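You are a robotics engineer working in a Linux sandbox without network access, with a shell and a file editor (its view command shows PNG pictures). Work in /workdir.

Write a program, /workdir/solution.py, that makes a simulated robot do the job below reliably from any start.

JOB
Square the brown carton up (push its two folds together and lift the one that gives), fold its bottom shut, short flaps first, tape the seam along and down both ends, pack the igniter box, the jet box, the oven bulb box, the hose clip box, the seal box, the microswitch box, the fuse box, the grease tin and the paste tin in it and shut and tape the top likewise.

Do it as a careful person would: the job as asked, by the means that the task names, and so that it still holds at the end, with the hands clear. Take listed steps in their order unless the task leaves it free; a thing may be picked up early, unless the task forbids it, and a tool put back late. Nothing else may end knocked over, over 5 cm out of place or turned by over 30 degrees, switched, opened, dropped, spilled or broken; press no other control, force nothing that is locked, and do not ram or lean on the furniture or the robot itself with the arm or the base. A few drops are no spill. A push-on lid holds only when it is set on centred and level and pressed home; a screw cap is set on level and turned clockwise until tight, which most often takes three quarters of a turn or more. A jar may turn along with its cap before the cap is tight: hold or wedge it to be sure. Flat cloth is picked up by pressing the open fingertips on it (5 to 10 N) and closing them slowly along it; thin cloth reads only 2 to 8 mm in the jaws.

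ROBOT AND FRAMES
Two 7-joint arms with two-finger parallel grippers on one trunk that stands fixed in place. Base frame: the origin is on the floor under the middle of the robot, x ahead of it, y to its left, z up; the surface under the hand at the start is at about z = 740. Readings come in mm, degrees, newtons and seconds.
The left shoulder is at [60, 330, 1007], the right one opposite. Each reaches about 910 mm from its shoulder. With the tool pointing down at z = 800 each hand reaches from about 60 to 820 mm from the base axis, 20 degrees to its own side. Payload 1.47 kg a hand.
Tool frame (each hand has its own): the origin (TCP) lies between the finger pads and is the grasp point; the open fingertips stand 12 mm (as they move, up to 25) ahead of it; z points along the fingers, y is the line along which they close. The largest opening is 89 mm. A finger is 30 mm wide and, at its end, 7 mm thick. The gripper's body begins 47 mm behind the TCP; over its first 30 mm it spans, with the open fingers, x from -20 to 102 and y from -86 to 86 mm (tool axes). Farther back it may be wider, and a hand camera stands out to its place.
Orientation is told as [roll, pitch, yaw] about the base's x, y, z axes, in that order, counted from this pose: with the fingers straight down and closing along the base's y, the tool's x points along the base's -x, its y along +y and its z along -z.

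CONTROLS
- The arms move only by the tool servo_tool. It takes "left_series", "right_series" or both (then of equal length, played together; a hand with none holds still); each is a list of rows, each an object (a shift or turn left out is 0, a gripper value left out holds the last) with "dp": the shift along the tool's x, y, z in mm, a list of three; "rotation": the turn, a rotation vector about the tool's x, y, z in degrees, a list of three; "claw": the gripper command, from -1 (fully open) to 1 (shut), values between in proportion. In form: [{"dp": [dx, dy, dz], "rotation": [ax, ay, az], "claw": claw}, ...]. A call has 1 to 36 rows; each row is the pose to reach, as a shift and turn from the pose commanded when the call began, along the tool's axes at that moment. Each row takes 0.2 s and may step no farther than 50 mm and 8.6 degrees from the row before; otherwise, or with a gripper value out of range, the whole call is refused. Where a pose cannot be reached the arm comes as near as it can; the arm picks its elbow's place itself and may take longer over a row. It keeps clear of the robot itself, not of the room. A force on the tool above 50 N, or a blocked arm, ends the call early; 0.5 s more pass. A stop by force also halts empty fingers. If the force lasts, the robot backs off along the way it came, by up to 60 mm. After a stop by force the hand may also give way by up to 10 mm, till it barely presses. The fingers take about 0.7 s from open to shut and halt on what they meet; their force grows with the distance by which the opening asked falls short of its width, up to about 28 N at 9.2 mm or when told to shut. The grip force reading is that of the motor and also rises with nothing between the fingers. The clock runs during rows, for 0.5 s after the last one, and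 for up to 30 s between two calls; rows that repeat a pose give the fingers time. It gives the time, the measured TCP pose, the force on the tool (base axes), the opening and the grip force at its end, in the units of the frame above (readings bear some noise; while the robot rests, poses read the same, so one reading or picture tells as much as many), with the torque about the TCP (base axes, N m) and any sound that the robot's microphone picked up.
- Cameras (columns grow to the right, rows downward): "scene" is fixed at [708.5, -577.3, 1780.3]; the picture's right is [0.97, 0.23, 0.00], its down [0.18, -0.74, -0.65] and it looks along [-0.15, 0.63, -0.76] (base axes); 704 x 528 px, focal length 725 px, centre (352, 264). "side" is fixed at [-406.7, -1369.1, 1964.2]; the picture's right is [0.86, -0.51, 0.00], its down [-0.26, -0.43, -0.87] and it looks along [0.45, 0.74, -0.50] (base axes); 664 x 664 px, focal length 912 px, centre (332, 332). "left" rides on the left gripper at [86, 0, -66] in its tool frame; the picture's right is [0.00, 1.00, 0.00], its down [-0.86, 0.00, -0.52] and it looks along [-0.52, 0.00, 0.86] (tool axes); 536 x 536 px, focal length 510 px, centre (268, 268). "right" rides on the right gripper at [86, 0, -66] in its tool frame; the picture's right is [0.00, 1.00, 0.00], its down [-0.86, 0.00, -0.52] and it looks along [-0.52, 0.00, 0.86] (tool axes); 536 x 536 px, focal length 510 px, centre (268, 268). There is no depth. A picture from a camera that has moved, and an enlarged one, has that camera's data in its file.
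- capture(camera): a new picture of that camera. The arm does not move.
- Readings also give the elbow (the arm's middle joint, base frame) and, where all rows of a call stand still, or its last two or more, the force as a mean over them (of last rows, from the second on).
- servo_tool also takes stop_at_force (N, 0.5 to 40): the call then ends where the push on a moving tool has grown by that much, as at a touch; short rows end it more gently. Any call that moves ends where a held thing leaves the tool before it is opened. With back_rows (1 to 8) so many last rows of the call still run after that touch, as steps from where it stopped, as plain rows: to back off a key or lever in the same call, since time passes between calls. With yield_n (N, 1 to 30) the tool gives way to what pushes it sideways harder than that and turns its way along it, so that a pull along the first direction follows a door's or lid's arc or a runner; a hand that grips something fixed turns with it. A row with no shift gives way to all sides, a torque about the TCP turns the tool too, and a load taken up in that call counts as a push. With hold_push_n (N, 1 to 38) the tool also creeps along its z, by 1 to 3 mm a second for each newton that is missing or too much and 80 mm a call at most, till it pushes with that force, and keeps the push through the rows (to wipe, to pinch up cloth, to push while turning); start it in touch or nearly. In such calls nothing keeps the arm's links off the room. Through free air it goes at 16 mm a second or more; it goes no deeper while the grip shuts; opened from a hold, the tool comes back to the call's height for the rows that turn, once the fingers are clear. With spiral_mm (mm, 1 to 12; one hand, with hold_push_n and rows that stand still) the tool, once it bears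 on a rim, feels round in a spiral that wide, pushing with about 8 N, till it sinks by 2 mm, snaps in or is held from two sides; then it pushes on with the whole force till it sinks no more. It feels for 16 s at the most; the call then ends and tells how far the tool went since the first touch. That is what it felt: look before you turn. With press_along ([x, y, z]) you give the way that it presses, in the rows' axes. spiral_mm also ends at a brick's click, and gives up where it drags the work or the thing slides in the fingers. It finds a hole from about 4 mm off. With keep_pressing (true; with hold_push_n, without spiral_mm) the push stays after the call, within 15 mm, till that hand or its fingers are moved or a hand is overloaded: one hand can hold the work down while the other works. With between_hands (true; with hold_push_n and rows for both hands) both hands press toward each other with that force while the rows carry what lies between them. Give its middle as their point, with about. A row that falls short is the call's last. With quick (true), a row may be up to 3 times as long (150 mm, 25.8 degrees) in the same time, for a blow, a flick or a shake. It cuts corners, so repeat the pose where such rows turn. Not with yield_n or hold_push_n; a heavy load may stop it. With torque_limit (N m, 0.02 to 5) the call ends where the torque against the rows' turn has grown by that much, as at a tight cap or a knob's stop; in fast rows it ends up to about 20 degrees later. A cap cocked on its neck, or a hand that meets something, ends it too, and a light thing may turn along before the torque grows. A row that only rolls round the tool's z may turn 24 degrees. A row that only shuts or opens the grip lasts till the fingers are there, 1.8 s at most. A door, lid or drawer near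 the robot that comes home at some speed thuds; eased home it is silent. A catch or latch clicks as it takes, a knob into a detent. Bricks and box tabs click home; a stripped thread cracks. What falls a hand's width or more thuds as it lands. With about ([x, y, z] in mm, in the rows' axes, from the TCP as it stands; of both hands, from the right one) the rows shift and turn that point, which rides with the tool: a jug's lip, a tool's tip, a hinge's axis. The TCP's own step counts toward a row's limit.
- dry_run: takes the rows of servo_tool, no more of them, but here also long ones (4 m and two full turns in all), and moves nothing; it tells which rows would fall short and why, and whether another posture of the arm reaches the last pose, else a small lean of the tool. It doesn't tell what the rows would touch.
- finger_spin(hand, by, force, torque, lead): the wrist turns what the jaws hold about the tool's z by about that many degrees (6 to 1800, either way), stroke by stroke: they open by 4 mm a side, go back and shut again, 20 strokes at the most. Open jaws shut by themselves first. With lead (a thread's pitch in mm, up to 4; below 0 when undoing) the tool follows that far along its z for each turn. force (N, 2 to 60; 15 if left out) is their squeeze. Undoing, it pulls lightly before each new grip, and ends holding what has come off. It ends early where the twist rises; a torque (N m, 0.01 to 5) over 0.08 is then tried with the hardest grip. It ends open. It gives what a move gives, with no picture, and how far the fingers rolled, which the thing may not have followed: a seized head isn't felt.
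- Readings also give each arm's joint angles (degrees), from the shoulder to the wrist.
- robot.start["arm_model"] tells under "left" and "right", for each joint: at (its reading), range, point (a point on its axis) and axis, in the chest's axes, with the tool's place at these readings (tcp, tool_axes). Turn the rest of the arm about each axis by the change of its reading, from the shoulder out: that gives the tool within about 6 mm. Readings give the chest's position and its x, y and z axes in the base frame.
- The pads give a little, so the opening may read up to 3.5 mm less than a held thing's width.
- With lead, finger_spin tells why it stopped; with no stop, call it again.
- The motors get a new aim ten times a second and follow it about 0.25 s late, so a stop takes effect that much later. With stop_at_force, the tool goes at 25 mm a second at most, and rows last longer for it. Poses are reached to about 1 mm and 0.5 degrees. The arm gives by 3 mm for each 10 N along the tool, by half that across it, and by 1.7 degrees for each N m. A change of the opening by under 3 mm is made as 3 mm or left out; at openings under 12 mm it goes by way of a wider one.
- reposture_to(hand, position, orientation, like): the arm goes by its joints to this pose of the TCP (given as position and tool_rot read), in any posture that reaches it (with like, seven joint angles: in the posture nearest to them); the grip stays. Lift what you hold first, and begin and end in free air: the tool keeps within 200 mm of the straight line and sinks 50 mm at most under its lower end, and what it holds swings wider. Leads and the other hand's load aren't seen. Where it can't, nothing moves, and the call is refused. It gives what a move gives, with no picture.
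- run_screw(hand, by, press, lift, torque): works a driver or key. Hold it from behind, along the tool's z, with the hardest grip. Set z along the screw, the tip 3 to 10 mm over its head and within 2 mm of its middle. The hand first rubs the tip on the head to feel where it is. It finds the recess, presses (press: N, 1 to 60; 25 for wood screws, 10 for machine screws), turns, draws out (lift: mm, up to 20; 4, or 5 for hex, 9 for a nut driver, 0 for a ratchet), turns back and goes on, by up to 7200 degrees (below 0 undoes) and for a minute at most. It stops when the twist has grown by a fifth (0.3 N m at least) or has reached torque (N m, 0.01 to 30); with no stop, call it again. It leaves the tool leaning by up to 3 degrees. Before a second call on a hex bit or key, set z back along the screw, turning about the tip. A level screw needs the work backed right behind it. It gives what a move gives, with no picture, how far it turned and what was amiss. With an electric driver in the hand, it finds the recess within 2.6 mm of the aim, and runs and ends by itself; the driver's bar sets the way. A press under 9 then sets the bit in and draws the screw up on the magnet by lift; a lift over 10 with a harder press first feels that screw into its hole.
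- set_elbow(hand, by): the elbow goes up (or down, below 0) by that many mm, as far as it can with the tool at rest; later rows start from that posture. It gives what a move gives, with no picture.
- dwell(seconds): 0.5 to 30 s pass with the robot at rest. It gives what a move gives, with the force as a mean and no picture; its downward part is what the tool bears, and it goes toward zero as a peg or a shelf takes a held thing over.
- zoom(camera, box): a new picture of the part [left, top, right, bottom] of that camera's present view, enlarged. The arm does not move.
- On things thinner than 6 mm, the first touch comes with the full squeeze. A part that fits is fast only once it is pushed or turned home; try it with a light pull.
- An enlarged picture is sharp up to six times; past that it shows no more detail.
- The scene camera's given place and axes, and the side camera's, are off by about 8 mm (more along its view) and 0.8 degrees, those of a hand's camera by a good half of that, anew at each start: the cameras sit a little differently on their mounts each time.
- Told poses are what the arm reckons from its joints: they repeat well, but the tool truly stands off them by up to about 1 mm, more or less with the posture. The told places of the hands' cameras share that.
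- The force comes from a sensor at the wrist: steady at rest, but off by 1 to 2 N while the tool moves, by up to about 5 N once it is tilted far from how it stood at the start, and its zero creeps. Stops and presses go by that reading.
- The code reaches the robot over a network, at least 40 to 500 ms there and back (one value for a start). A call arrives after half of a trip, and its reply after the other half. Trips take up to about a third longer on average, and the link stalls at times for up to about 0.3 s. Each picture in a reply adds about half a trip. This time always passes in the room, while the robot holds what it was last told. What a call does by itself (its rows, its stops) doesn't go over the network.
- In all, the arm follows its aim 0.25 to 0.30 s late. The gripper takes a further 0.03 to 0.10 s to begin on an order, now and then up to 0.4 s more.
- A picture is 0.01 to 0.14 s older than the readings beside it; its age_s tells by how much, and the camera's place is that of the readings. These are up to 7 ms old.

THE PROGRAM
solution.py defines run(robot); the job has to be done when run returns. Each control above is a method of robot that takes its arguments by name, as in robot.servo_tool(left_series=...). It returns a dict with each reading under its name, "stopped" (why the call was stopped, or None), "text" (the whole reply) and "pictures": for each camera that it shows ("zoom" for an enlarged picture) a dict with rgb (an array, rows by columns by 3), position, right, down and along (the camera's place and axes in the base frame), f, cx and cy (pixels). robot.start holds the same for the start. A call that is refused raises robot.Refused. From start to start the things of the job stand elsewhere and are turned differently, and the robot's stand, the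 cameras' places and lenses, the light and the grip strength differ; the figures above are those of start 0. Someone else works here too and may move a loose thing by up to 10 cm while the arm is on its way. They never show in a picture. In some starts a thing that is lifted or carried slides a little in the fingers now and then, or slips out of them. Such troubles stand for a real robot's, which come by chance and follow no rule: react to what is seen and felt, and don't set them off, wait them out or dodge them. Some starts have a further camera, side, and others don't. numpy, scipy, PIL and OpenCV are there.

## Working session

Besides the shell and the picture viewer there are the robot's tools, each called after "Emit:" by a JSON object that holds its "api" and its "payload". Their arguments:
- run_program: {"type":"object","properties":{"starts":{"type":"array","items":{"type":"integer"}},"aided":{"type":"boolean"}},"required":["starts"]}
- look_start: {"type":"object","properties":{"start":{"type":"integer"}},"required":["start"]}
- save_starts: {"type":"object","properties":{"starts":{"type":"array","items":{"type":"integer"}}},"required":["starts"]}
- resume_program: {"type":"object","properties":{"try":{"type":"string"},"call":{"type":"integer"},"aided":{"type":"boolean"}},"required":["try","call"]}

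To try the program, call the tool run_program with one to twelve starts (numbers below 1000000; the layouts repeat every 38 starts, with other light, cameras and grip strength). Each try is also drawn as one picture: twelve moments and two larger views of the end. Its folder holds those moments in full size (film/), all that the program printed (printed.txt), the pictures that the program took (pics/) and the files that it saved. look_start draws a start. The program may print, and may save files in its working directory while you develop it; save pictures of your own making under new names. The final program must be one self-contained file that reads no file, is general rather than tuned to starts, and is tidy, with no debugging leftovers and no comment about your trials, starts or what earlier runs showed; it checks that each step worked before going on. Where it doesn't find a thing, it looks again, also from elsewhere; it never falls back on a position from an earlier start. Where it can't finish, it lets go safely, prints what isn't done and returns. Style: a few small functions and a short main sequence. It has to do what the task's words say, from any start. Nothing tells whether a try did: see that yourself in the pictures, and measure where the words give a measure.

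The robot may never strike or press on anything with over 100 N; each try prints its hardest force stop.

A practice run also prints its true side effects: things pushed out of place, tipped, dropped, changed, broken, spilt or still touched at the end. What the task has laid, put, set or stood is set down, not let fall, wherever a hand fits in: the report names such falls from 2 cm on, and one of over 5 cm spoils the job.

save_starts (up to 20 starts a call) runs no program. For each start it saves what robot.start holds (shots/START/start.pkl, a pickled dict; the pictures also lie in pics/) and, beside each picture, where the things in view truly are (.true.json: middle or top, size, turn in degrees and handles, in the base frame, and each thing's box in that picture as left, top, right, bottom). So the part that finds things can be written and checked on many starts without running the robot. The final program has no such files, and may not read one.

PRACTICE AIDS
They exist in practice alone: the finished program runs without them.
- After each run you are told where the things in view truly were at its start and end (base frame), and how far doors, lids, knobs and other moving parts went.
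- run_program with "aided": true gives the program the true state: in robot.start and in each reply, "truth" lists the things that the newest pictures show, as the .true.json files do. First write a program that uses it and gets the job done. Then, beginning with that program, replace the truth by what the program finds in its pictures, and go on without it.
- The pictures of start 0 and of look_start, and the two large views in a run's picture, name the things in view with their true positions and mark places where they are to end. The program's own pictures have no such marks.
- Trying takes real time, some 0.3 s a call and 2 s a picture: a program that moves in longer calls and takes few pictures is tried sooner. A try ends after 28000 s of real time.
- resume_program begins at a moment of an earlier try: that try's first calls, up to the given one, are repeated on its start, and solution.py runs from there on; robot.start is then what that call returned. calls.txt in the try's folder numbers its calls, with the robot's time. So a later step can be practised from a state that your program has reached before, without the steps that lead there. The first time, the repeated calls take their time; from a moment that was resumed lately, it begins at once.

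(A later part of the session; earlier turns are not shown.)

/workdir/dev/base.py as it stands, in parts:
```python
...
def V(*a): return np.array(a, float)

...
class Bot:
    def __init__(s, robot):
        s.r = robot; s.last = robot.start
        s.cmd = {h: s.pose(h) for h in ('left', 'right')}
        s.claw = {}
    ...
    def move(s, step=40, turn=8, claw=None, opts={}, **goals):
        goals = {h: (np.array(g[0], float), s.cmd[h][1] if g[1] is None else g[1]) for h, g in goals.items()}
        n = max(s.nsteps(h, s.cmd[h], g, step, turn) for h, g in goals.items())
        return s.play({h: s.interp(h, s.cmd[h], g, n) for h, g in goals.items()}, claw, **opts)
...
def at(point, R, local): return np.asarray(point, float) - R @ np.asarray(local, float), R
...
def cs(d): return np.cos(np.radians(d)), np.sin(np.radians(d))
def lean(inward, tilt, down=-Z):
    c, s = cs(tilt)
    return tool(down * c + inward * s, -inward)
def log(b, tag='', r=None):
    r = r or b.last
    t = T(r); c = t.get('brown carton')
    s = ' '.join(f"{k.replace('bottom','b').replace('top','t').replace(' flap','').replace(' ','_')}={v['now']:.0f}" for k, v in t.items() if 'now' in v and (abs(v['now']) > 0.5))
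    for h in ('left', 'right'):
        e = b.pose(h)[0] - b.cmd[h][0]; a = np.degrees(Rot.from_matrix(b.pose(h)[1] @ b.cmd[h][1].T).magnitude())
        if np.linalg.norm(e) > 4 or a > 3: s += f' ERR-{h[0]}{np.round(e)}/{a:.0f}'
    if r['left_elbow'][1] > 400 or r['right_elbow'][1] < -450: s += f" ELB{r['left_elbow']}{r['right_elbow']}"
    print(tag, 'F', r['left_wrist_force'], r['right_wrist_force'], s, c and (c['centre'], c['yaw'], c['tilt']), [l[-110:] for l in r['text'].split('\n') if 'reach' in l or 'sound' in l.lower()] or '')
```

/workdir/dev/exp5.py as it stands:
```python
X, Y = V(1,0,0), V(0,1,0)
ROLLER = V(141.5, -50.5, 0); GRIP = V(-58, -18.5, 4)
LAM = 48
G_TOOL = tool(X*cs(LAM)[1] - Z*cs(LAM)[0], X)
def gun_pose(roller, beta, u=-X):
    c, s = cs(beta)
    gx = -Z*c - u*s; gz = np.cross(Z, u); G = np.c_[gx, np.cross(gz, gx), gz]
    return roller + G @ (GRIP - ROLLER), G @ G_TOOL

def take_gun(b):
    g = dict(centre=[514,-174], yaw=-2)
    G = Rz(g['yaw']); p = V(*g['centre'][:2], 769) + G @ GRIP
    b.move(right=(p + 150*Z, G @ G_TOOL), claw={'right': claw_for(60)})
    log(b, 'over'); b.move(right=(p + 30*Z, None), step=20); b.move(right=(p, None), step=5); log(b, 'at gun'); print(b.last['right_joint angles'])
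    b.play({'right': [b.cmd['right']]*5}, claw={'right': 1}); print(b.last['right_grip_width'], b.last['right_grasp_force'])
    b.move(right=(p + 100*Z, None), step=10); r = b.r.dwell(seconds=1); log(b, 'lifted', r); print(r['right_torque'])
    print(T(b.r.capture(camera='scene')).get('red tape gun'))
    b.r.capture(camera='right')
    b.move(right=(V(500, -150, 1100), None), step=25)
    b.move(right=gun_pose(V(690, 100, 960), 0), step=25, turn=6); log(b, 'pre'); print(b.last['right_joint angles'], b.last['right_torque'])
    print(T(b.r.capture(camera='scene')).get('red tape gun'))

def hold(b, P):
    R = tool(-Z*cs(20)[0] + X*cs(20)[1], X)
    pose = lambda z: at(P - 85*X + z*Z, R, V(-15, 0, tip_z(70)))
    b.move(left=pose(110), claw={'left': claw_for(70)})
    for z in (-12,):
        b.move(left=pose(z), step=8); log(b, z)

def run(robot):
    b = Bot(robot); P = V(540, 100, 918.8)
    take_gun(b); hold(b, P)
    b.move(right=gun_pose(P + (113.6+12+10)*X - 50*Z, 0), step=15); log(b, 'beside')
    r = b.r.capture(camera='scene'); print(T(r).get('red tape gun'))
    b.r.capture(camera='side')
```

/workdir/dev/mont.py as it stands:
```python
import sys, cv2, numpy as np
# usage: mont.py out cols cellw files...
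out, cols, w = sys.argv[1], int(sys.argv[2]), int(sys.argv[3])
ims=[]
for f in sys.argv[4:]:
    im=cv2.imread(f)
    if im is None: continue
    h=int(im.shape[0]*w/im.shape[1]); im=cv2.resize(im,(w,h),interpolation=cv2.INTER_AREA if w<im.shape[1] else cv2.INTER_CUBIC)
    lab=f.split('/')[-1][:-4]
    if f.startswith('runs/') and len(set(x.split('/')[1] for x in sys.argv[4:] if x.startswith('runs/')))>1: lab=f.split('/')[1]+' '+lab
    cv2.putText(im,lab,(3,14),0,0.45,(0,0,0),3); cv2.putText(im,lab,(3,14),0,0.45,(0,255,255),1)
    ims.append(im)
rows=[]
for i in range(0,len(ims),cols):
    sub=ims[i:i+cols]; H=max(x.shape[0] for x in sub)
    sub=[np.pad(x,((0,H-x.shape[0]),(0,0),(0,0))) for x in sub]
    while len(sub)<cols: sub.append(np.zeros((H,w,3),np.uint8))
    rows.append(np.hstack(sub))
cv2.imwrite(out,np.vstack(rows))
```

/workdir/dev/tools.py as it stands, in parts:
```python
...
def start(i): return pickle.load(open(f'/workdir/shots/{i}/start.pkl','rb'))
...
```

View /workdir/v/a.png

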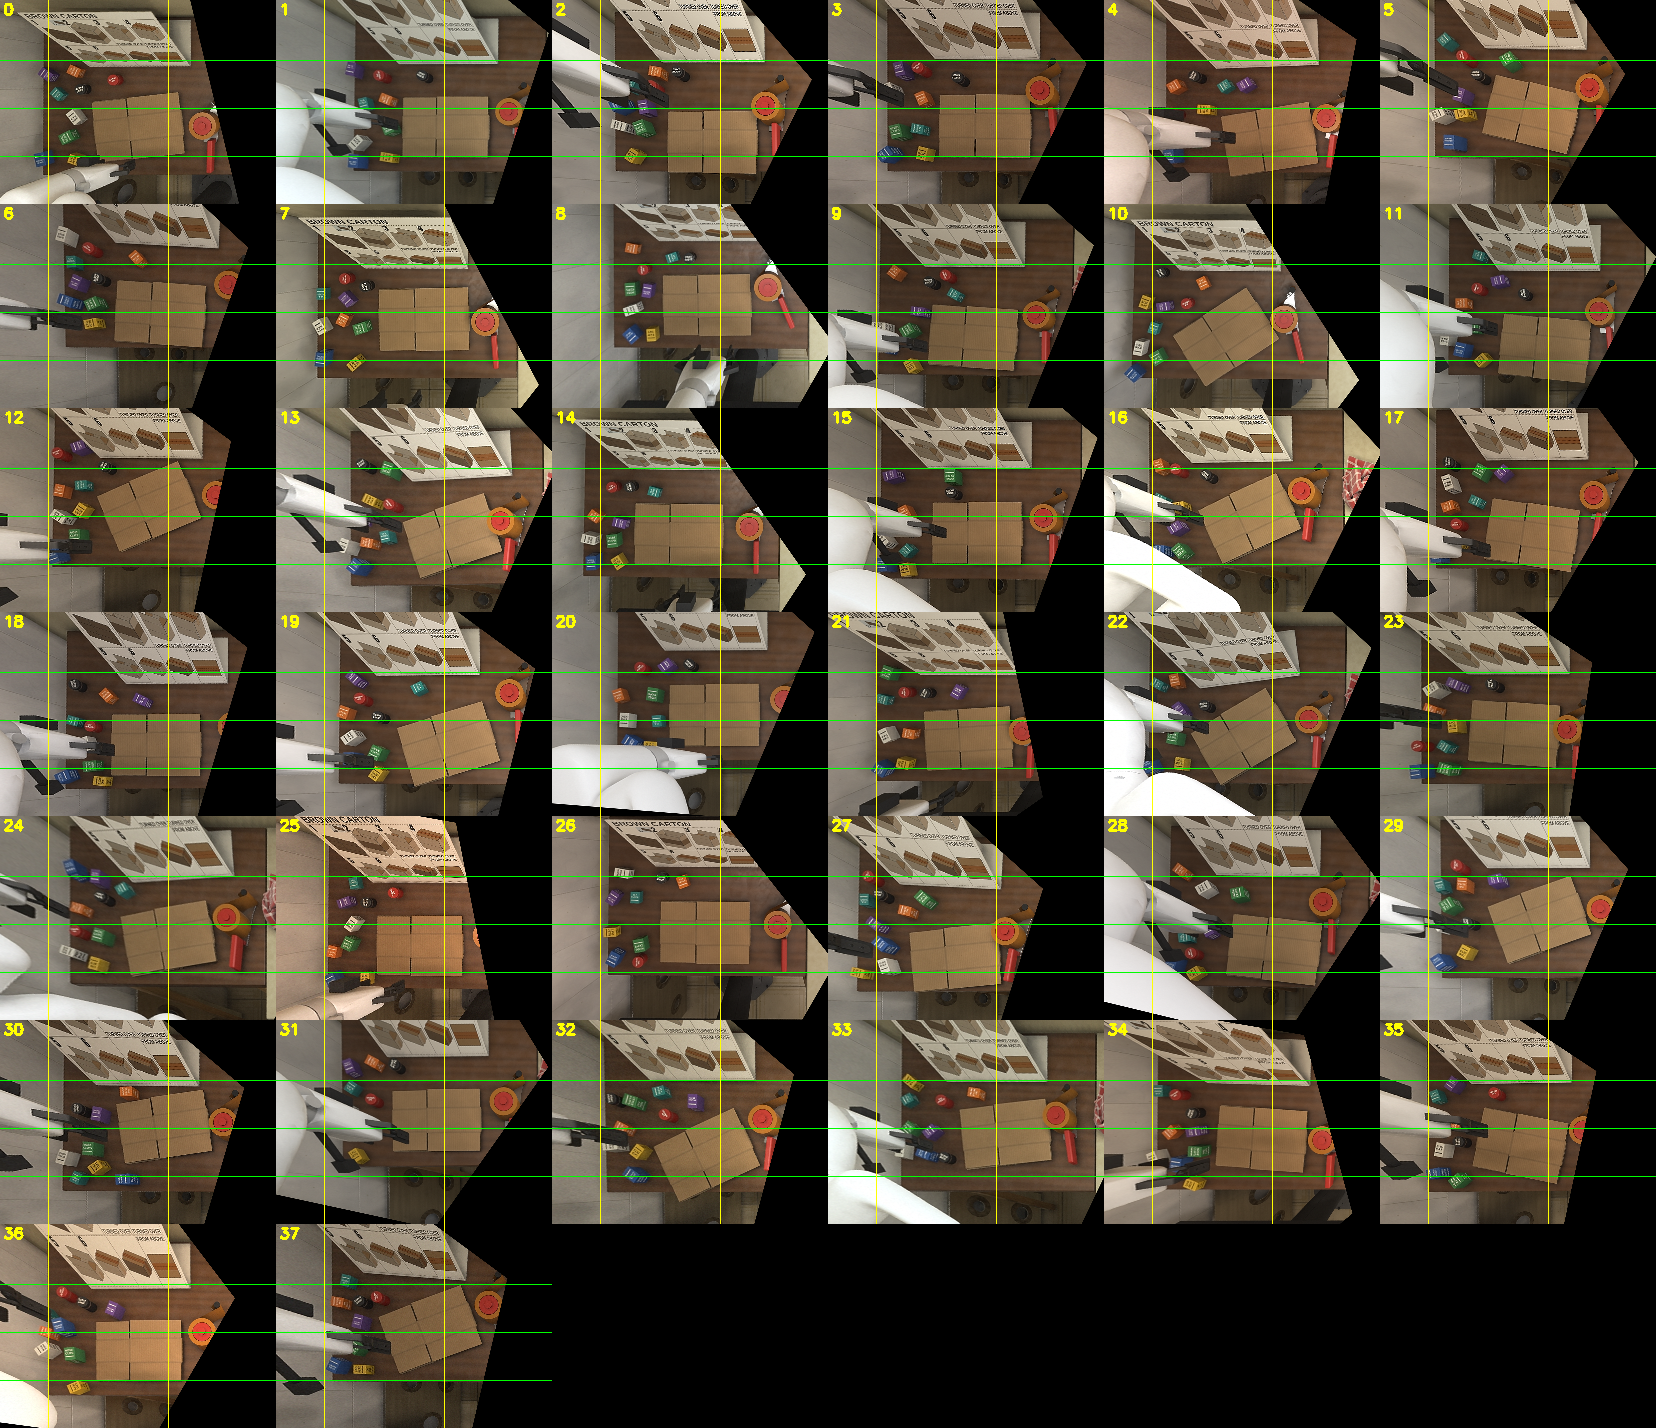

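```bash
cd /workdir; python - <<'EOF'
import sys; sys.path.insert(0,'dev')
from tools import *
for i in range(38):
    s=start(i); print(i, np.round(s['left_position']).astype(int), np.round(s['left_tool_rot']).astype(int), np.round(s['left_elbow']).astype(int), np.round(s['right_position']).astype(int), np.round(s['right_tool_rot']).astype(int), round(s['chest position'][2]))
EOF
python dev/mont.py v/a.png 3 520 shots/13/pics/000_side.png shots/33/pics/000_side.png shots/20/pics/000_side.png shots/13/pics/000_left.png shots/33/pics/000_left.png shots/20/pics/000_left.png
```

```text
0 [ 449  457 1032] [0 0 0] [  62  277 1300] [463  22 994] [0 0 0] 1007
1 [ 408  344 1057] [0 0 0] [  15  186 1263] [ 463   -5 1007] [0 0 0] 1007
2 [503 397 979] [0 0 0] [ 115  228 1281] [ 458  -64 1025] [0 0 0] 1007
3 [ 348  389 1043] [0 0 0] [ -31  196 1257] [ 463    3 1048] [0 0 0] 1007
4 [ 435  381 1022] [0 0 0] [  21  279 1298] [462 -12 978] [0 0 0] 1007
5 [ 346  406 1064] [0 0 0] [  11  153 1241] [ 463    8 1022] [0 0 0] 1007
6 [ 375  271 1076] [0 0 0] [ -41  356 1286] [ 462  -25 1067] [0 0 0] 1007
7 [ 402  500 1082] [0 0 0] [  59  247 1293] [ 462   34 1024] [0 0 0] 1007
8 [ 403  432 1082] [0 0 0] [  24  240 1288] [579 -28 978] [0 0 0] 1007
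9 [ 386  483 1083] [0 0 0] [  16  273 1296] [ 389   42 1052] [0 0 0] 1007
10 [ 426  478 1052] [0 0 0] [  56  267 1298] [ 391   26 1081] [0 0 0] 1007
11 [ 367  381 1082] [0 0 0] [ -16  205 1266] [ 462   16 1066] [0 0 0] 1007
12 [ 478  427 1001] [0 0 0] [  69  321 1304] [ 463    5 1043] [0 0 0] 1007
13 [ 387  369 1082] [0 0 0] [  18  170 1254] [458 -69 989] [0 0 0] 1007
14 [ 352  484 1022] [0 0 0] [  25  211 1277] [ 463    0 1014] [0 0 0] 1007
15 [ 363  391 1082] [0 0 0] [ -16  206 1267] [462  14 992] [0 0 0] 1007
16 [ 424  480 1062] [0 0 0] [  72  240 1290] [ 462   34 1032] [0 0 0] 1007
17 [ 382  402 1082] [0 0 0] [  15  194 1268] [ 391   26 1064] [0 0 0] 1007
18 [ 368  387 1081] [0 0 0] [   4  178 1257] [ 463   12 1024] [0 0 0] 1007
19 [ 430  316 1024] [0 0 0] [  20  199 1271] [ 391  -27 1075] [0 0 0] 1007
20 [ 441  300 1010] [0 0 0] [  27  200 1273] [ 452  -98 1013] [0 0 0] 1007
21 [ 308  390 1030] [0 0 0] [ -47  158 1225] [ 463   12 1020] [0 0 0] 1007
22 [ 364  448 1081] [0 0 0] [  18  205 1274] [ 463   14 1076] [0 0 0] 1007
23 [ 292  434 1064] [0 0 0] [ -13  148 1231] [ 507    2 1057] [0 0 0] 1007
24 [ 377  325 1025] [0 0 0] [  10  118 1210] [ 390  -35 1053] [0 0 0] 1007
25 [ 385  466 1065] [0 0 0] [   2  278 1294] [ 460   51 1017] [0 0 0] 1007
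26 [ 415  386 1082] [0 0 0] [  12  249 1290] [ 462    7 1080] [0 0 0] 1007
27 [ 379  517 1082] [0 0 0] [  39  260 1296] [ 388   52 1070] [0 0 0] 1007
28 [ 528  408 1030] [0 0 0] [ 107  338 1301] [463   2 980] [0 0 0] 1007
29 [ 384  371 1062] [0 0 0] [  -5  201 1267] [ 463   -7 1049] [0 0 0] 1007
30 [ 499  385 1065] [0 0 0] [ 102  229 1284] [ 460  -53 1006] [0 0 0] 1007
31 [ 376  269 1070] [0 0 0] [ -40  360 1286] [ 461  -37 1000] [0 0 0] 1007
32 [ 365  390 1082] [0 0 0] [  -2  185 1259] [ 463   -6 1056] [0 0 0] 1007
33 [ 392  363 1082] [0 0 0] [  -8  224 1277] [ 390  -41 1082] [0 0 0] 1007
34 [449 457 992] [0 0 0] [  51  320 1304] [ 556  -39 1025] [0 0 0] 1007
35 [ 262  381 1018] [0 0 0] [ -54  112 1175] [ 514    3 1044] [0 0 0] 1007
36 [ 440  466 1002] [0 0 0] [  71  256 1295] [ 456   78 1044] [0 0 0] 1007
37 [ 364  391 1082] [0 0 0] [  -2  183 1258] [ 462  -39 1038] [0 0 0] 1007
```

View /workdir/v/a.png

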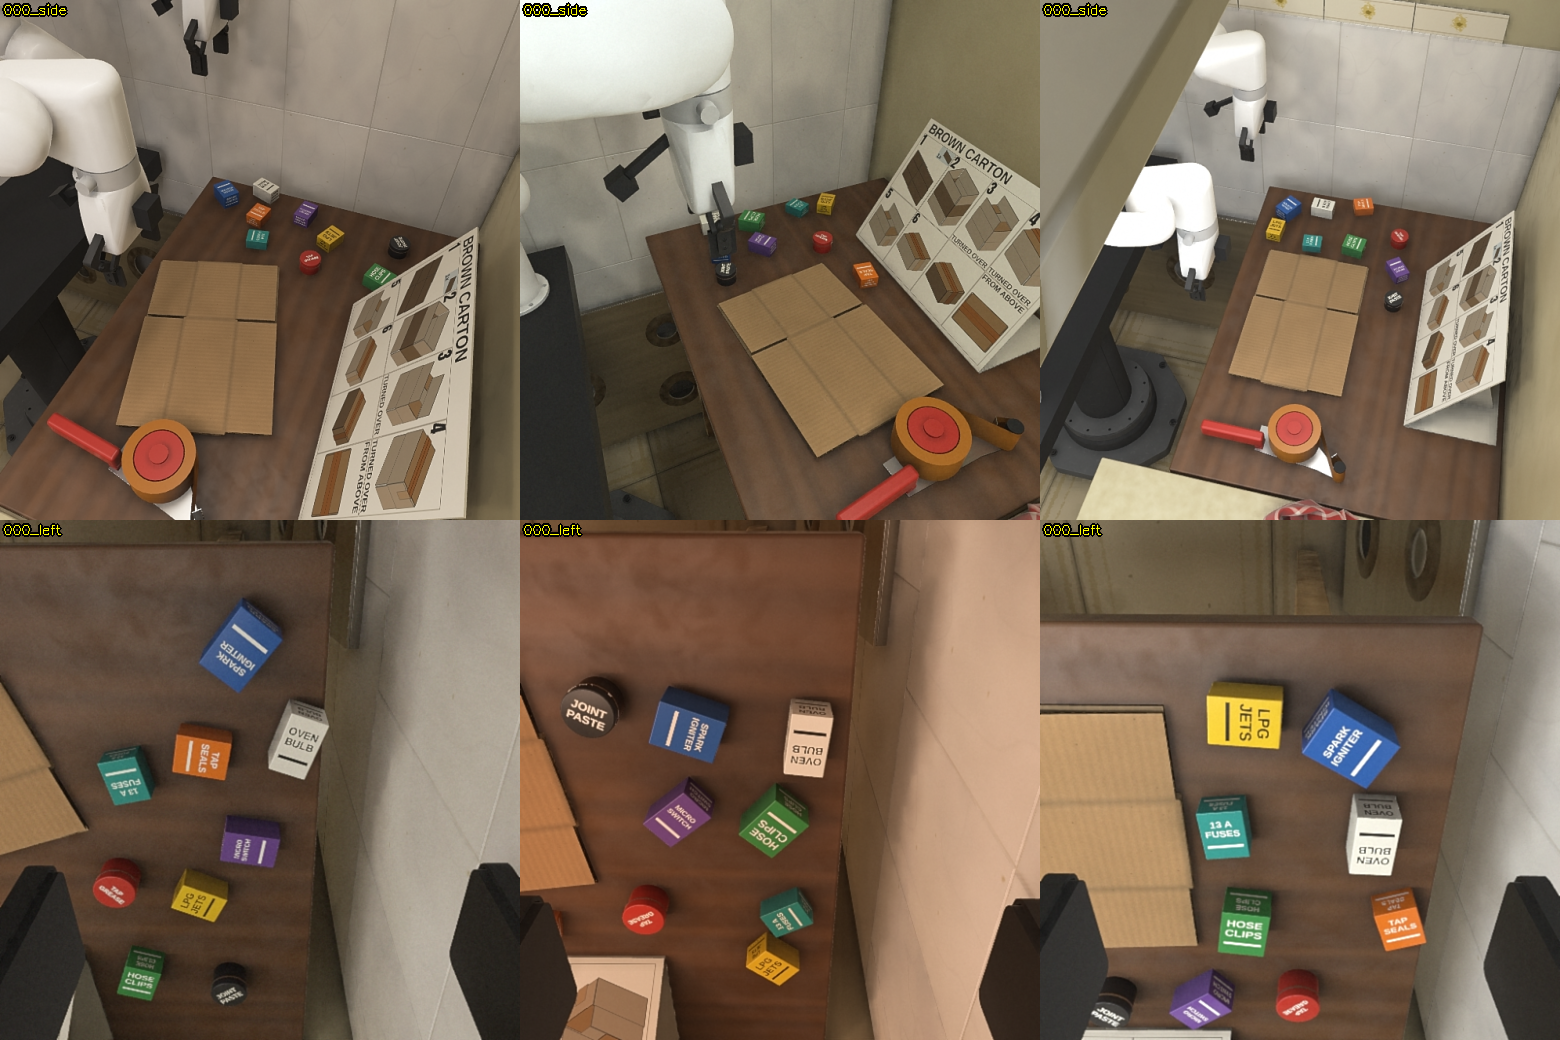

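```bash
cd /workdir
python - <<'EOF'
s=open('dev/exp5.py').read()
s=s.replace("LAM = 48","LAM = 28").replace("GRIP = V(-58, -18.5, 4)","GRIP = V(-54, -18.5, 3)")
s=s.replace("gun_pose(V(690, 100, 960), 0)","gun_pose(V(640, -60, 900), 0)")
s=s.replace("    b.move(right=gun_pose(P + (113.6+12+10)*X - 50*Z, 0), step=15); log(b, 'beside')","    b.move(right=gun_pose(V(P[0]+113.6+12+12, -60, P[2]-50), 0)); b.move(right=gun_pose(P + (113.6+12+10)*X - 50*Z, 0), step=15); log(b, 'beside')")
s=s.replace("take_gun(b); hold(b, P)","hold(b, P); take_gun(b)").replace("V(500, -150, 1100), None","V(560, -190, 1000), None").replace("(-12,)","(-14,)")
open('dev/exp5.py','w').write(s)
EOF
cat dev/base.py dev/exp5.py > solution.py
```

```text
(no output)
```

Emit:
{"api": "resume_program", "payload": {"try": "018_start0", "call": 60, "aided": true}}

```text
start 0: the program ran to its end; ended at 220 s after 17 calls; force stops 0; side effects: spares carton back bottom is still touched; spares carton front bottom is still touched; tape gun is still touched; picture: runs/021_start0/film.png
truly, at the start (base frame, mm): brown carton middle [531.0, 194.0, 742.0], turned -84.0 degrees; igniter box middle [415.0, 498.0, 758.0], turned 102.0 degrees; brown carton inside top [486.0, 189.0, 818.0], turned -84.0 degrees; jet box middle [410.0, 366.0, 754.0], turned -19.0 degrees; oven bulb box middle [585.0, 366.0, 757.0], turned 128.0 degrees; hose clip box middle [502.0, 397.0, 756.0], turned 27.0 degrees; seal box middle [772.0, 372.0, 753.0], turned -25.0 degrees; microswitch box middle [759.0, 484.0, 755.0], turned 145.0 degrees; fuse box middle [678.0, 444.0, 752.0], turned 139.0 degrees; grease tin middle [735.0, 207.0, 756.0], turned 112.0 degrees; paste tin middle [697.0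, 341.0, 756.0], turned 111.0 degrees; brown carton back bottom flap middle [458.0, 35.0, 751.0], turned to 0.0 degrees (shut 90.0, open 0.0); brown carton right bottom flap middle [466.0, 1.0, 744.0], turned to -0.0 degrees (shut 90.0, open 0.0); brown carton back wall middle [547.0, 45.0, 751.0], turned to 178.0 degrees (shut 90.0, open 0.0); brown carton right wall middle [550.0, 10.0, 744.0], turned to 2.0 degrees (shut 90.0, open 0.0); brown carton back top flap middle [635.0, 54.0, 751.0], turned to 0.0 degrees (shut 90.0, open 0.0)
truly, at the end (base frame, mm): brown carton middle [540.0, 176.0, 866.0], turned -179.0 degrees; igniter box middle [415.0, 498.0, 758.0], turned 102.0 degrees; jet box middle [410.0, 366.0, 754.0], turned -19.0 degrees; oven bulb box middle [585.0, 366.0, 757.0], turned 128.0 degrees; hose clip box middle [502.0, 397.0, 756.0], turned 27.0 degrees; seal box middle [772.0, 372.0, 753.0], turned -25.0 degrees; microswitch box middle [759.0, 484.0, 755.0], turned 145.0 degrees; fuse box middle [678.0, 444.0, 752.0], turned 139.0 degrees; brown carton right bottom flap middle [466.0, 98.0, 913.0], turned to 90.1 degrees (shut 90.0, open 0.0); brown carton right wall middle [428.0, 98.0, 866.0], turned to 88.9 degrees (shut 90.0, open 0.0); red tape gun middle [724.0, 103.0, 1008.0], turned 72.0 degrees; brown carton back bottom flap middle [539.0, 61.0, 917.0], turned to 90.3 degrees (shut 90.0, open 0.0); brown carton front bottom flap middle [541.0, 138.0, 917.0], turned to 90.3 degrees (shut 90.0, open 0.0); brown carton back wall middle [540.0, 22.0, 866.0], turned to 91.1 degrees (shut 90.0, open 0.0); brown carton left bottom flap middle [613.0, 101.0, 913.0], turned to 90.0 degrees (shut 90.0, open 0.0); brown carton right top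 flap middle [428.0, 98.0, 781.0], turned to 0.4 degrees (shut 90.0, open 0.0)
truly, parts that move: brown carton back bottom flap turns from 90 (shut) to 0 (open) degrees: 0 at the start, 0 to 90.3 on the way, 90.3 at the end; brown carton right bottom flap turns from 90 (shut) to 0 (open) degrees: -0 at the start, -0 to 90.1 on the way, 90.1 at the end; brown carton back wall turns from 90 (shut) to 0 (open) degrees: 178 at the start, 91 to 178 on the way, 91.1 at the end; brown carton right wall turns from 90 (shut) to 0 (open) degrees: 2 at the start, 2 to 89 on the way, 88.9 at the end; brown carton back top flap turns from 90 (shut) to 0 (open) degrees: 0 at the start, 0 to 0 on the way, 0 at the end; brown carton front bottom flap turns from 90 (shut) to 0 (open) degrees: 52.2 at the start, 52.2 to 90.3 on the way, 90.3 at the end; brown carton left bottom flap turns from 90 (shut) to 0 (open) degrees: 89.2 at the start, 89.2 to 90 on the way, 90 at the end; brown carton left wall turns from 90 (shut) to 0 (open) degrees: 89 at the start, 89 to 89 on the way, 89 at the end
-14 F [-0.9, 2.5, 19.1] [0.1, 0.3, -0.4] right_b=90 right_wall=89 back_b=90 front_b=90 back_wall=91 left_b=90 ERR-l[ 1. -2. 13.]/1 ([540.0, 176.0, 866.0], -179.0, 90) 
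over F [0.1, 2.1, 19.1] [0.3, -0.2, -0.6] right_b=90 right_wall=89 back_b=90 front_b=90 back_wall=91 left_b=90 ERR-l[ 1. -2. 13.]/1 ([540.0, 176.0, 866.0], -179.0, 90) 
at gun F [0.2, 2.1, 19.2] [0.2, 0.0, -0.6] right_b=90 right_wall=89 back_b=90 front_b=90 back_wall=91 left_b=90 ERR-l[ 1. -2. 13.]/1 ([540.0, 176.0, 866.0], -179.0, 90) 
[25.4, 11.2, -12.2, 143.6, -104.7, 5.3, 119.4]
22.1 27.7
lifted F [0.0, 2.0, 19.1] [-0.1, 0.0, -4.8] right_b=90 right_wall=89 back_b=90 front_b=90 back_wall=91 left_b=90 ERR-l[ 1. -2. 13.]/1 ([540.0, 176.0, 866.0], -179.0, 90) 
[-0.07, 0.27, 0.0]
{'name': 'red tape gun', 'centre': [515.0, -175.0, 869.0], 'size': [307.0, 125.0, 58.0], 'yaw': -2.0, 'tilt': 0, 'foot_top_z': [840.0, 898.0], 'handles': [[421.0, -189.0, 869.0]]}
pre F [-0.2, 2.1, 19.4] [0.2, -0.3, -4.3] right_b=90 right_wall=89 back_b=90 front_b=90 ERR-l[ 1. -2. 13.]/1 ([540.0, 176.0, 866.0], -179.0, 90) 
[23.2, 31.4, -25.8, 75.0, 75.6, 85.7, 76.6] [0.04, 0.11, 0.02]
{'name': 'red tape gun', 'centre': [689.0, -57.0, 1040.0], 'size': [307.0, 125.0, 58.0], 'yaw': 46.0, 'tilt': 90, 'foot_top_z': [886.0, 1194.0], 'handles': [[671.0, -58.0, 1134.0]]}
beside F [0.2, 1.7, 19.2] [-0.2, -0.4, -4.5] right_b=90 right_wall=89 back_b=90 front_b=90 ERR-l[ 1. -2. 13.]/1 ([540.0, 176.0, 866.0], -179.0, 90) 
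{'name': 'red tape gun', 'centre': [725.0, 103.0, 1008.0], 'size': [307.0, 125.0, 58.0], 'yaw': 71.0, 'tilt': 90, 'foot_top_z': [854.0, 1162.0], 'handles': [[707.0, 102.0, 1101.0]]}
```

```bash
cd /workdir; tail -2 runs/021_start0/calls.txt; python - <<'EOF'
s=open('dev/exp5.py').read()
s=s[:s.index('def run(robot)')]
open('dev/gun.py','w').write(s)
EOF
cat > dev/exp6.py <<'EOF'
def snap(b, P, r=170):
    for cam in ('scene', 'side'):
        c = CAMS.get(cam)
        if c is None: c = CAMS[cam] = b.r.capture(camera=cam)['pictures'][cam]
        d = P - c['position']; z = d @ c['along']
        u, v, k = c['cx'] + c['f']*(d @ c['right'])/z, c['cy'] + c['f']*(d @ c['down'])/z, c['f']*r/z
        b.r.zoom(camera=cam, box=[int(u-k), int(v-k), int(u+k), int(v+k)])
CAMS = {}
def run(robot):
    b = Bot(robot); P = V(540, 99.5, 918.8)
    b.last = robot.dwell(seconds=0.5) if 'left_position' not in robot.start else b.last
    go = lambda x, z, beta, step=6: (b.move(right=gun_pose(P + x*X + z*Z, beta), step=step, turn=4), log(b, (x, z, beta)))
    go(125.6, -50, 0); go(122, -50, 0); go(119, -50, 0)
    go(119, -35, 0); go(119, -15, 0); go(119, 0, 0); go(117, 6, 5); go(112, 9, 10); go(95, 8, 20); go(70, 7, 25)
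    print(b.last['right_torque']); snap(b, P + 60*X)
    go(40, 7, 25); snap(b, P + 60*X)
EOF
sed -i "s/s.r = robot; s.last = robot.start/s.r = robot; s.last = robot.start if 'left_position' in robot.start else robot.dwell(seconds=0.5)/" dev/base.py
sed -i "s/if 'now' in v and (abs(v\['now'\]) > 0.5))/if 'now' in v and abs(v['now']) > 2 and abs(v['now'] - 90) > 1.5)/" dev/base.py
cat dev/base.py dev/gun.py dev/exp6.py > solution.py
```

```text
76 219.1 s capture
77 219.3 s capture
```

Emit:
{"api": "resume_program", "payload": {"try": "021_start0", "call": 75, "aided": true}}

```text
start 0: the program ran to its end; ended at 238 s after 17 calls; force stops 0; side effects: spares carton back bottom is still touched; spares carton front bottom is still touched; tape gun is still touched; picture: runs/022_start0/film.png
truly, at the start (base frame, mm): brown carton middle [531.0, 194.0, 742.0], turned -84.0 degrees; igniter box middle [415.0, 498.0, 758.0], turned 102.0 degrees; brown carton inside top [486.0, 189.0, 818.0], turned -84.0 degrees; jet box middle [410.0, 366.0, 754.0], turned -19.0 degrees; oven bulb box middle [585.0, 366.0, 757.0], turned 128.0 degrees; hose clip box middle [502.0, 397.0, 756.0], turned 27.0 degrees; seal box middle [772.0, 372.0, 753.0], turned -25.0 degrees; microswitch box middle [759.0, 484.0, 755.0], turned 145.0 degrees; fuse box middle [678.0, 444.0, 752.0], turned 139.0 degrees; grease tin middle [735.0, 207.0, 756.0], turned 112.0 degrees; paste tin middle [697.0, 341.0, 756.0], turned 111.0 degrees; brown carton back bottom flap middle [458.0, 35.0, 751.0], turned to 0.0 degrees (shut 90.0, open 0.0); brown carton right bottom flap middle [466.0, 1.0, 744.0], turned to -0.0 degrees (shut 90.0, open 0.0); brown carton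 back wall middle [547.0, 45.0, 751.0], turned to 178.0 degrees (shut 90.0, open 0.0); brown carton right wall middle [550.0, 10.0, 744.0], turned to 2.0 degrees (shut 90.0, open 0.0); brown carton back top flap middle [635.0, 54.0, 751.0], turned to 0.0 degrees (shut 90.0, open 0.0)
truly, at the end (base frame, mm): brown carton middle [540.0, 176.0, 866.0], turned -179.0 degrees; igniter box middle [415.0, 498.0, 758.0], turned 102.0 degrees; brown carton inside top [541.0, 99.0, 911.0], turned -179.0 degrees; hose clip box middle [502.0, 397.0, 756.0], turned 27.0 degrees; seal box middle [772.0, 372.0, 753.0], turned -25.0 degrees; microswitch box middle [759.0, 484.0, 755.0], turned 145.0 degrees; fuse box middle [678.0, 444.0, 752.0], turned 139.0 degrees; grease tin middle [735.0, 207.0, 756.0], turned 112.0 degrees; paste tin middle [697.0, 341.0, 756.0], turned 111.0 degrees; brown carton right bottom flap middle [466.0, 98.0, 913.0], turned to 90.1 degrees (shut 90.0, open 0.0); brown carton right wall middle [428.0, 98.0, 866.0], turned to 88.9 degrees (shut 90.0, open 0.0); red tape gun middle [566.0, 101.0, 1080.0], turned 2.0 degrees; brown carton back bottom flap middle [539.0, 61.0, 917.0], turned to 90.3 degrees (shut 90.0, open 0.0); brown carton front bottom flap middle [541.0, 138.0, 917.0], turned to 90.3 degrees (shut 90.0, open 0.0); brown carton back wall middle [540.0, 22.0, 866.0], turned to 91.1 degrees (shut 90.0, open 0.0); brown carton left bottom flap middle [613.0, 101.0, 913.0], turned to 90.1 degrees (shut 90.0, open 0.0)
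truly, parts that move: brown carton back bottom flap turns from 90 (shut) to 0 (open) degrees: 0 at the start, 0 to 90.3 on the way, 90.3 at the end; brown carton right bottom flap turns from 90 (shut) to 0 (open) degrees: -0 at the start, -0 to 90.1 on the way, 90.1 at the end; brown carton back wall turns from 90 (shut) to 0 (open) degrees: 178 at the start, 91 to 178 on the way, 91.1 at the end; brown carton right wall turns from 90 (shut) to 0 (open) degrees: 2 at the start, 2 to 89 on the way, 88.9 at the end; brown carton back top flap turns from 90 (shut) to 0 (open) degrees: 0 at the start, 0 to 0 on the way, 0 at the end; brown carton front bottom flap turns from 90 (shut) to 0 (open) degrees: 52.2 at the start, 52.2 to 90.3 on the way, 90.3 at the end; brown carton left bottom flap turns from 90 (shut) to 0 (open) degrees: 89.2 at the start, 89.2 to 90.1 on the way, 90.1 at the end; brown carton left wall turns from 90 (shut) to 0 (open) degrees: 89 at the start, 89 to 89 on the way, 89 at the end
(125.6, -50, 0) F [-0.1, 2.1, 19.1] [1.2, -0.3, -4.4]  ([540.0, 176.0, 866.0], -179.0, 90) 
(122, -50, 0) F [0.0, 1.9, 18.7] [3.1, -0.2, -4.4]  ([540.0, 176.0, 866.0], -179.0, 90) 
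(119, -50, 0) F [-0.1, 2.1, 19.1] [4.0, -0.3, -4.6]  ([540.0, 176.0, 866.0], -179.0, 90) 
(119, -35, 0) F [0.0, 1.8, 18.9] [4.1, -0.4, -5.3]  ([540.0, 176.0, 866.0], -179.0, 90) 
(119, -15, 0) F [-0.1, 1.7, 18.9] [4.1, -0.6, -4.6]  ([540.0, 176.0, 866.0], -179.0, 90) 
(119, 0, 0) F [0.1, 1.9, 19.0] [3.4, -0.6, -2.8]  ([540.0, 176.0, 866.0], -179.0, 90) 
(117, 6, 5) F [0.1, 1.9, 18.9] [1.7, -0.1, -3.3]  ([540.0, 176.0, 866.0], -179.0, 90) 
(112, 9, 10) F [0.5, 1.8, 18.5] [2.1, -0.8, -1.4]  ([540.0, 176.0, 866.0], -179.0, 90) 
(95, 8, 20) F [0.4, 2.0, 18.7] [0.7, -0.6, 2.7]  ERR-r[-1.  0.  5.]/0 ([540.0, 176.0, 866.0], -179.0, 90) 
(70, 7, 25) F [0.7, 1.7, 18.7] [0.7, -0.5, 3.4]  ERR-r[-0. -0.  5.]/1 ([540.0, 176.0, 866.0], -179.0, 90) 
[0.0, -0.46, -0.02]
(40, 7, 25) F [0.3, 1.9, 18.9] [0.5, -0.6, 3.3]  ERR-r[ 0. -0.  6.]/1 ([540.0, 176.0, 866.0], -179.0, 90)
```

```bash
cd /workdir; ls runs/022_start0/pics/*.png;  python dev/mont.py v/a.png 2 600 $(ls runs/022_start0/pics/*zoom*.png | tail -2)
```

```text
runs/022_start0/pics/113_scene.png
runs/022_start0/pics/114_zoom.png
runs/022_start0/pics/115_side.png
runs/022_start0/pics/116_zoom.png
runs/022_start0/pics/118_zoom.png
runs/022_start0/pics/119_zoom.png
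```

View /workdir/v/a.png

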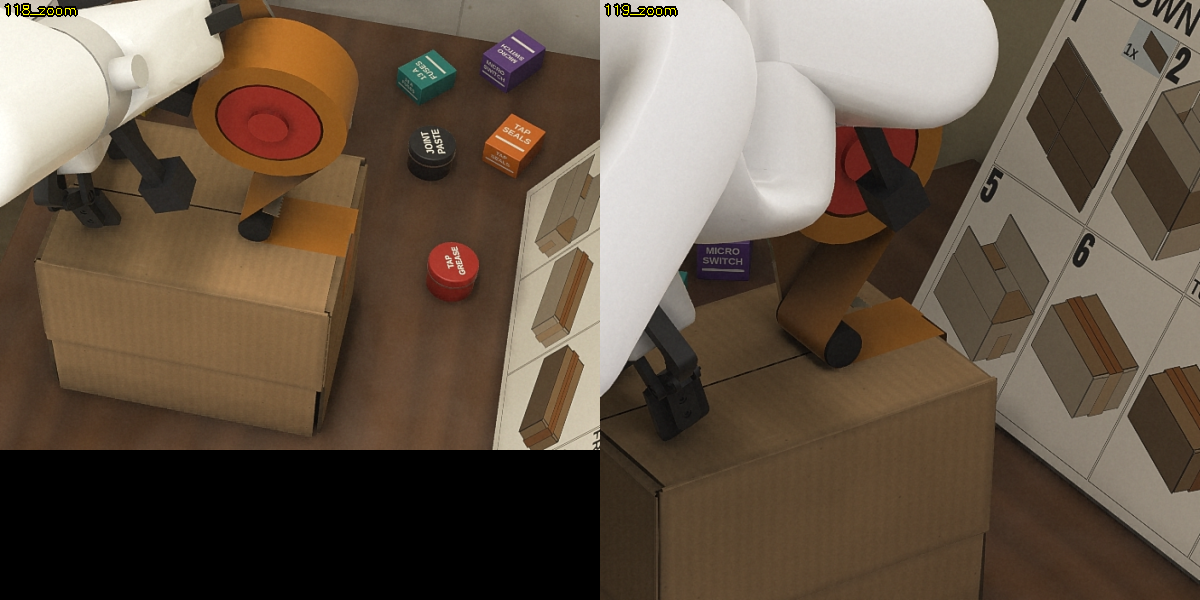

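```bash
cd /workdir
tail -4 runs/022_start0/calls.txt; python - <<'EOF'
s=open('dev/exp6.py').read()
open('dev/gun.py','a').write(s[:s.index('def run(robot)')])
EOF
cat > dev/exp7.py <<'EOF'
def run(robot):
    b = Bot(robot); P = V(540, 99.5, 918.8)
    b.cmd['right'] = gun_pose(P + 40*X + 7*Z, 25)
    go = lambda x, z, beta, step=6: (b.move(right=gun_pose(P + x*X + z*Z, beta), step=step, turn=4), log(b, (x, z, beta)))
    b.move(left=(b.cmd['left'][0] + 30*Z, None), step=8); log(b, 'left up')
    R = lean(-Y, 30)
    side = lambda z, y=55: at(P + y*Y + z*Z, R, V(-15, 0, 24.5))
    b.move(left=(b.cmd['left'][0] + 30*Z + 120*Y, None), claw={'left': 1})
    b.move(left=side(40, 90)); b.move(left=side(-8), step=8); log(b, 'side')
    go(0, 7, 35); go(-60, 6, 48); go(-110, 6, 52); go(-117, 4, 52); go(-120, -3, 52); go(-120, -20, 52); go(-120, -50, 52)
    print(b.last['right_joint angles']); snap(b, P - 60*X)
    for beta in (45, 40, 35, 30, 25, 20):
        blade = V(-11.5, 26.5); c, s = cs(beta)
        go(-113.6 + 5 - max(12, -11.5*s + 26.5*c), -50, beta); print(b.last['right_torque'])
    snap(b, P - 60*X)
    go(-160, -50, 20); snap(b, P - 60*X)
EOF
cat dev/base.py dev/gun.py dev/exp7.py > solution.py
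```

```text
89 235.3 s zoom
90 237.2 s servo_tool
91 237.3 s zoom
92 237.6 s zoom
```

Emit:
{"api": "resume_program", "payload": {"try": "022_start0", "call": 90, "aided": true}}

```text
start 0: the program ran to its end; ended at 275 s after 26 calls; force stops 0; side effects: none; picture: runs/023_start0/film.png
truly, at the start (base frame, mm): brown carton middle [531.0, 194.0, 742.0], turned -84.0 degrees; igniter box middle [415.0, 498.0, 758.0], turned 102.0 degrees; brown carton inside top [486.0, 189.0, 818.0], turned -84.0 degrees; jet box middle [410.0, 366.0, 754.0], turned -19.0 degrees; oven bulb box middle [585.0, 366.0, 757.0], turned 128.0 degrees; hose clip box middle [502.0, 397.0, 756.0], turned 27.0 degrees; seal box middle [772.0, 372.0, 753.0], turned -25.0 degrees; microswitch box middle [759.0, 484.0, 755.0], turned 145.0 degrees; fuse box middle [678.0, 444.0, 752.0], turned 139.0 degrees; grease tin middle [735.0, 207.0, 756.0], turned 112.0 degrees; paste tin middle [697.0, 341.0, 756.0], turned 111.0 degrees; brown carton back bottom flap middle [458.0, 35.0, 751.0], turned to 0.0 degrees (shut 90.0, open 0.0); brown carton right bottom flap middle [466.0, 1.0, 744.0], turned to -0.0 degrees (shut 90.0, open 0.0); brown carton back wall middle [547.0, 45.0, 751.0], turned to 178.0 degrees (shut 90.0, open 0.0); brown carton right wall middle [550.0, 10.0, 744.0], turned to 2.0 degrees (shut 90.0, open 0.0); brown carton back top flap middle [635.0, 54.0, 751.0], turned to 0.0 degrees (shut 90.0, open 0.0)
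truly, at the end (base frame, mm): brown carton middle [534.0, 97.0, 866.0], turned 179.0 degrees; igniter box middle [415.0, 498.0, 758.0], turned 102.0 degrees; brown carton inside top [532.0, 20.0, 911.0], turned 179.0 degrees; jet box middle [403.0, 389.0, 754.0], turned -15.0 degrees; oven bulb box middle [574.0, 436.0, 757.0], turned 112.0 degrees; seal box middle [772.0, 372.0, 753.0], turned -25.0 degrees; microswitch box middle [759.0, 484.0, 755.0], turned 145.0 degrees; fuse box middle [678.0, 444.0, 752.0], turned 139.0 degrees; grease tin middle [735.0, 207.0, 756.0], turned 112.0 degrees; paste tin middle [697.0, 341.0, 756.0], turned 111.0 degrees; brown carton front bottom flap middle [533.0, 59.0, 917.0], turned to 90.3 degrees (shut 90.0, open 0.0); brown carton left bottom flap middle [605.0, 19.0, 913.0], turned to 90.1 degrees (shut 90.0, open 0.0); brown carton right bottom flap middle [457.0, 21.0, 913.0], turned to 90.1 degrees (shut 90.0, open 0.0); brown carton back bottom flap middle [529.0, -18.0, 917.0], turned to 90.3 degrees (shut 90.0, open 0.0); brown carton left wall middle [643.0, 17.0, 866.0], turned to 88.9 degrees (shut 90.0, open 0.0); brown carton right wall middle [419.0, 23.0, 866.0], turned to 88.9 degrees (shut 90.0, open 0.0)
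truly, parts that move: brown carton back bottom flap turns from 90 (shut) to 0 (open) degrees: 0 at the start, 0 to 90.3 on the way, 90.3 at the end; brown carton right bottom flap turns from 90 (shut) to 0 (open) degrees: -0 at the start, -0 to 90.1 on the way, 90.1 at the end; brown carton back wall turns from 90 (shut) to 0 (open) degrees: 178 at the start, 91.1 to 178 on the way, 91.1 at the end; brown carton right wall turns from 90 (shut) to 0 (open) degrees: 2 at the start, 2 to 88.9 on the way, 88.9 at the end; brown carton back top flap turns from 90 (shut) to 0 (open) degrees: 0 at the start, 0 to 0 on the way, 0 at the end; brown carton front bottom flap turns from 90 (shut) to 0 (open) degrees: 90.3 at the start, 90.3 to 90.3 on the way, 90.3 at the end; brown carton left bottom flap turns from 90 (shut) to 0 (open) degrees: 90.1 at the start, 90.1 to 90.1 on the way, 90.1 at the end; brown carton left wall turns from 90 (shut) to 0 (open) degrees: 88.9 at the start, 88.9 to 88.9 on the way, 88.9 at the end
stopped: stopped in row 4 (left hand): the held thing left the tool; the commanded pose is now the 
left up F [1.7, 0.6, -0.1] [0.4, -0.6, -1.9]  ERR-r[-2.  1.  5.]/1 None 
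stopped: stopped in row 5 (right hand): the held thing left the tool; the commanded pose is now the
side F [-0.8, 1.3, -1.4] [-0.2, -0.7, -0.3]  ERR-r[-1. -0.  9.]/1 None 
(0, 7, 35) F [-0.9, 1.2, -1.4] [-0.2, -0.7, -0.4]  ERR-r[-1. -0.  7.]/1 None 
(-60, 6, 48) F [-0.8, 1.4, -1.3] [-0.1, -0.5, -0.4]  ERR-r[-0. -1.  7.]/1 None 
(-110, 6, 52) F [-0.9, 1.2, -1.2] [0.0, -0.7, -0.5]  ERR-r[-0. -1.  6.]/1 None 
(-117, 4, 52) F [-0.6, 1.3, -1.6] [-0.3, -0.7, -0.4]  ERR-r[-0. -1.  6.]/1 None 
(-120, -3, 52) F [-1.1, 1.3, -1.2] [-0.3, -0.7, 0.0]  ERR-r[-1. -1.  6.]/1 None 
(-120, -20, 52) F [-0.9, 1.3, -1.1] [-0.2, -0.5, -0.3]  ERR-r[ 0. -0.  6.]/1 None 
(-120, -50, 52) F [-0.7, 1.5, -1.4] [-0.2, -0.8, -0.5]  ERR-r[ 0. -0.  6.]/1 None 
[43.6, -22.6, 18.5, 148.2, 158.4, 22.7, -30.8]
(-120.6, -50, 45) F [-1.0, 1.3, -1.1] [-0.2, -0.7, -0.5]  ERR-r[0. 0. 6.]/1 ([534.0, 97.0, 866.0], 179.0, 90) 
[0.11, -0.03, 0.0]
(np.float64(-121.5081202312577), -50, 40) F [-1.1, 1.1, -1.3] [-0.1, -0.7, -0.5]  ERR-r[ 0. -1.  6.]/1 ([534.0, 97.0, 866.0], 179.0, 90) 
[0.1, -0.02, 0.01]
(np.float64(-123.71140015562125), -50, 35) F [-0.8, 1.1, -1.6] [-0.2, -0.6, -0.7]  ERR-r[-0. -0.  6.]/1 ([534.0, 97.0, 866.0], 179.0, 90) 
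[0.12, -0.03, -0.01]
(np.float64(-125.79967320028763), -50, 30) F [-0.7, 1.0, -1.5] [-0.3, -0.6, -0.7]  ERR-r[-0. -0.  6.]/1 ([534.0, 97.0, 866.0], 179.0, 90) 
[0.12, -0.04, -0.02]
(np.float64(-127.75704634645317), -50, 25) F [-0.8, 1.1, -1.2] [-0.3, -0.7, -0.7]  ERR-r[-0. -1.  6.]/1 ([534.0, 97.0, 866.0], 179.0, 90) 
[0.13, -0.04, -0.03]
(np.float64(-129.5686228025814), -50, 20) F [-0.8, 1.3, -1.3] [-0.2, -0.6, -0.5]  ERR-r[-1. -0.  7.]/1 ([534.0, 97.0, 866.0], 179.0, 90) 
[0.12, -0.02, -0.02]
(-160, -50, 20) F [-0.9, 1.2, -1.4] [-0.1, -0.4, -0.5]  ERR-r[-1.  1.  7.]/1 ([534.0, 97.0, 866.0], 179.0, 90)
```

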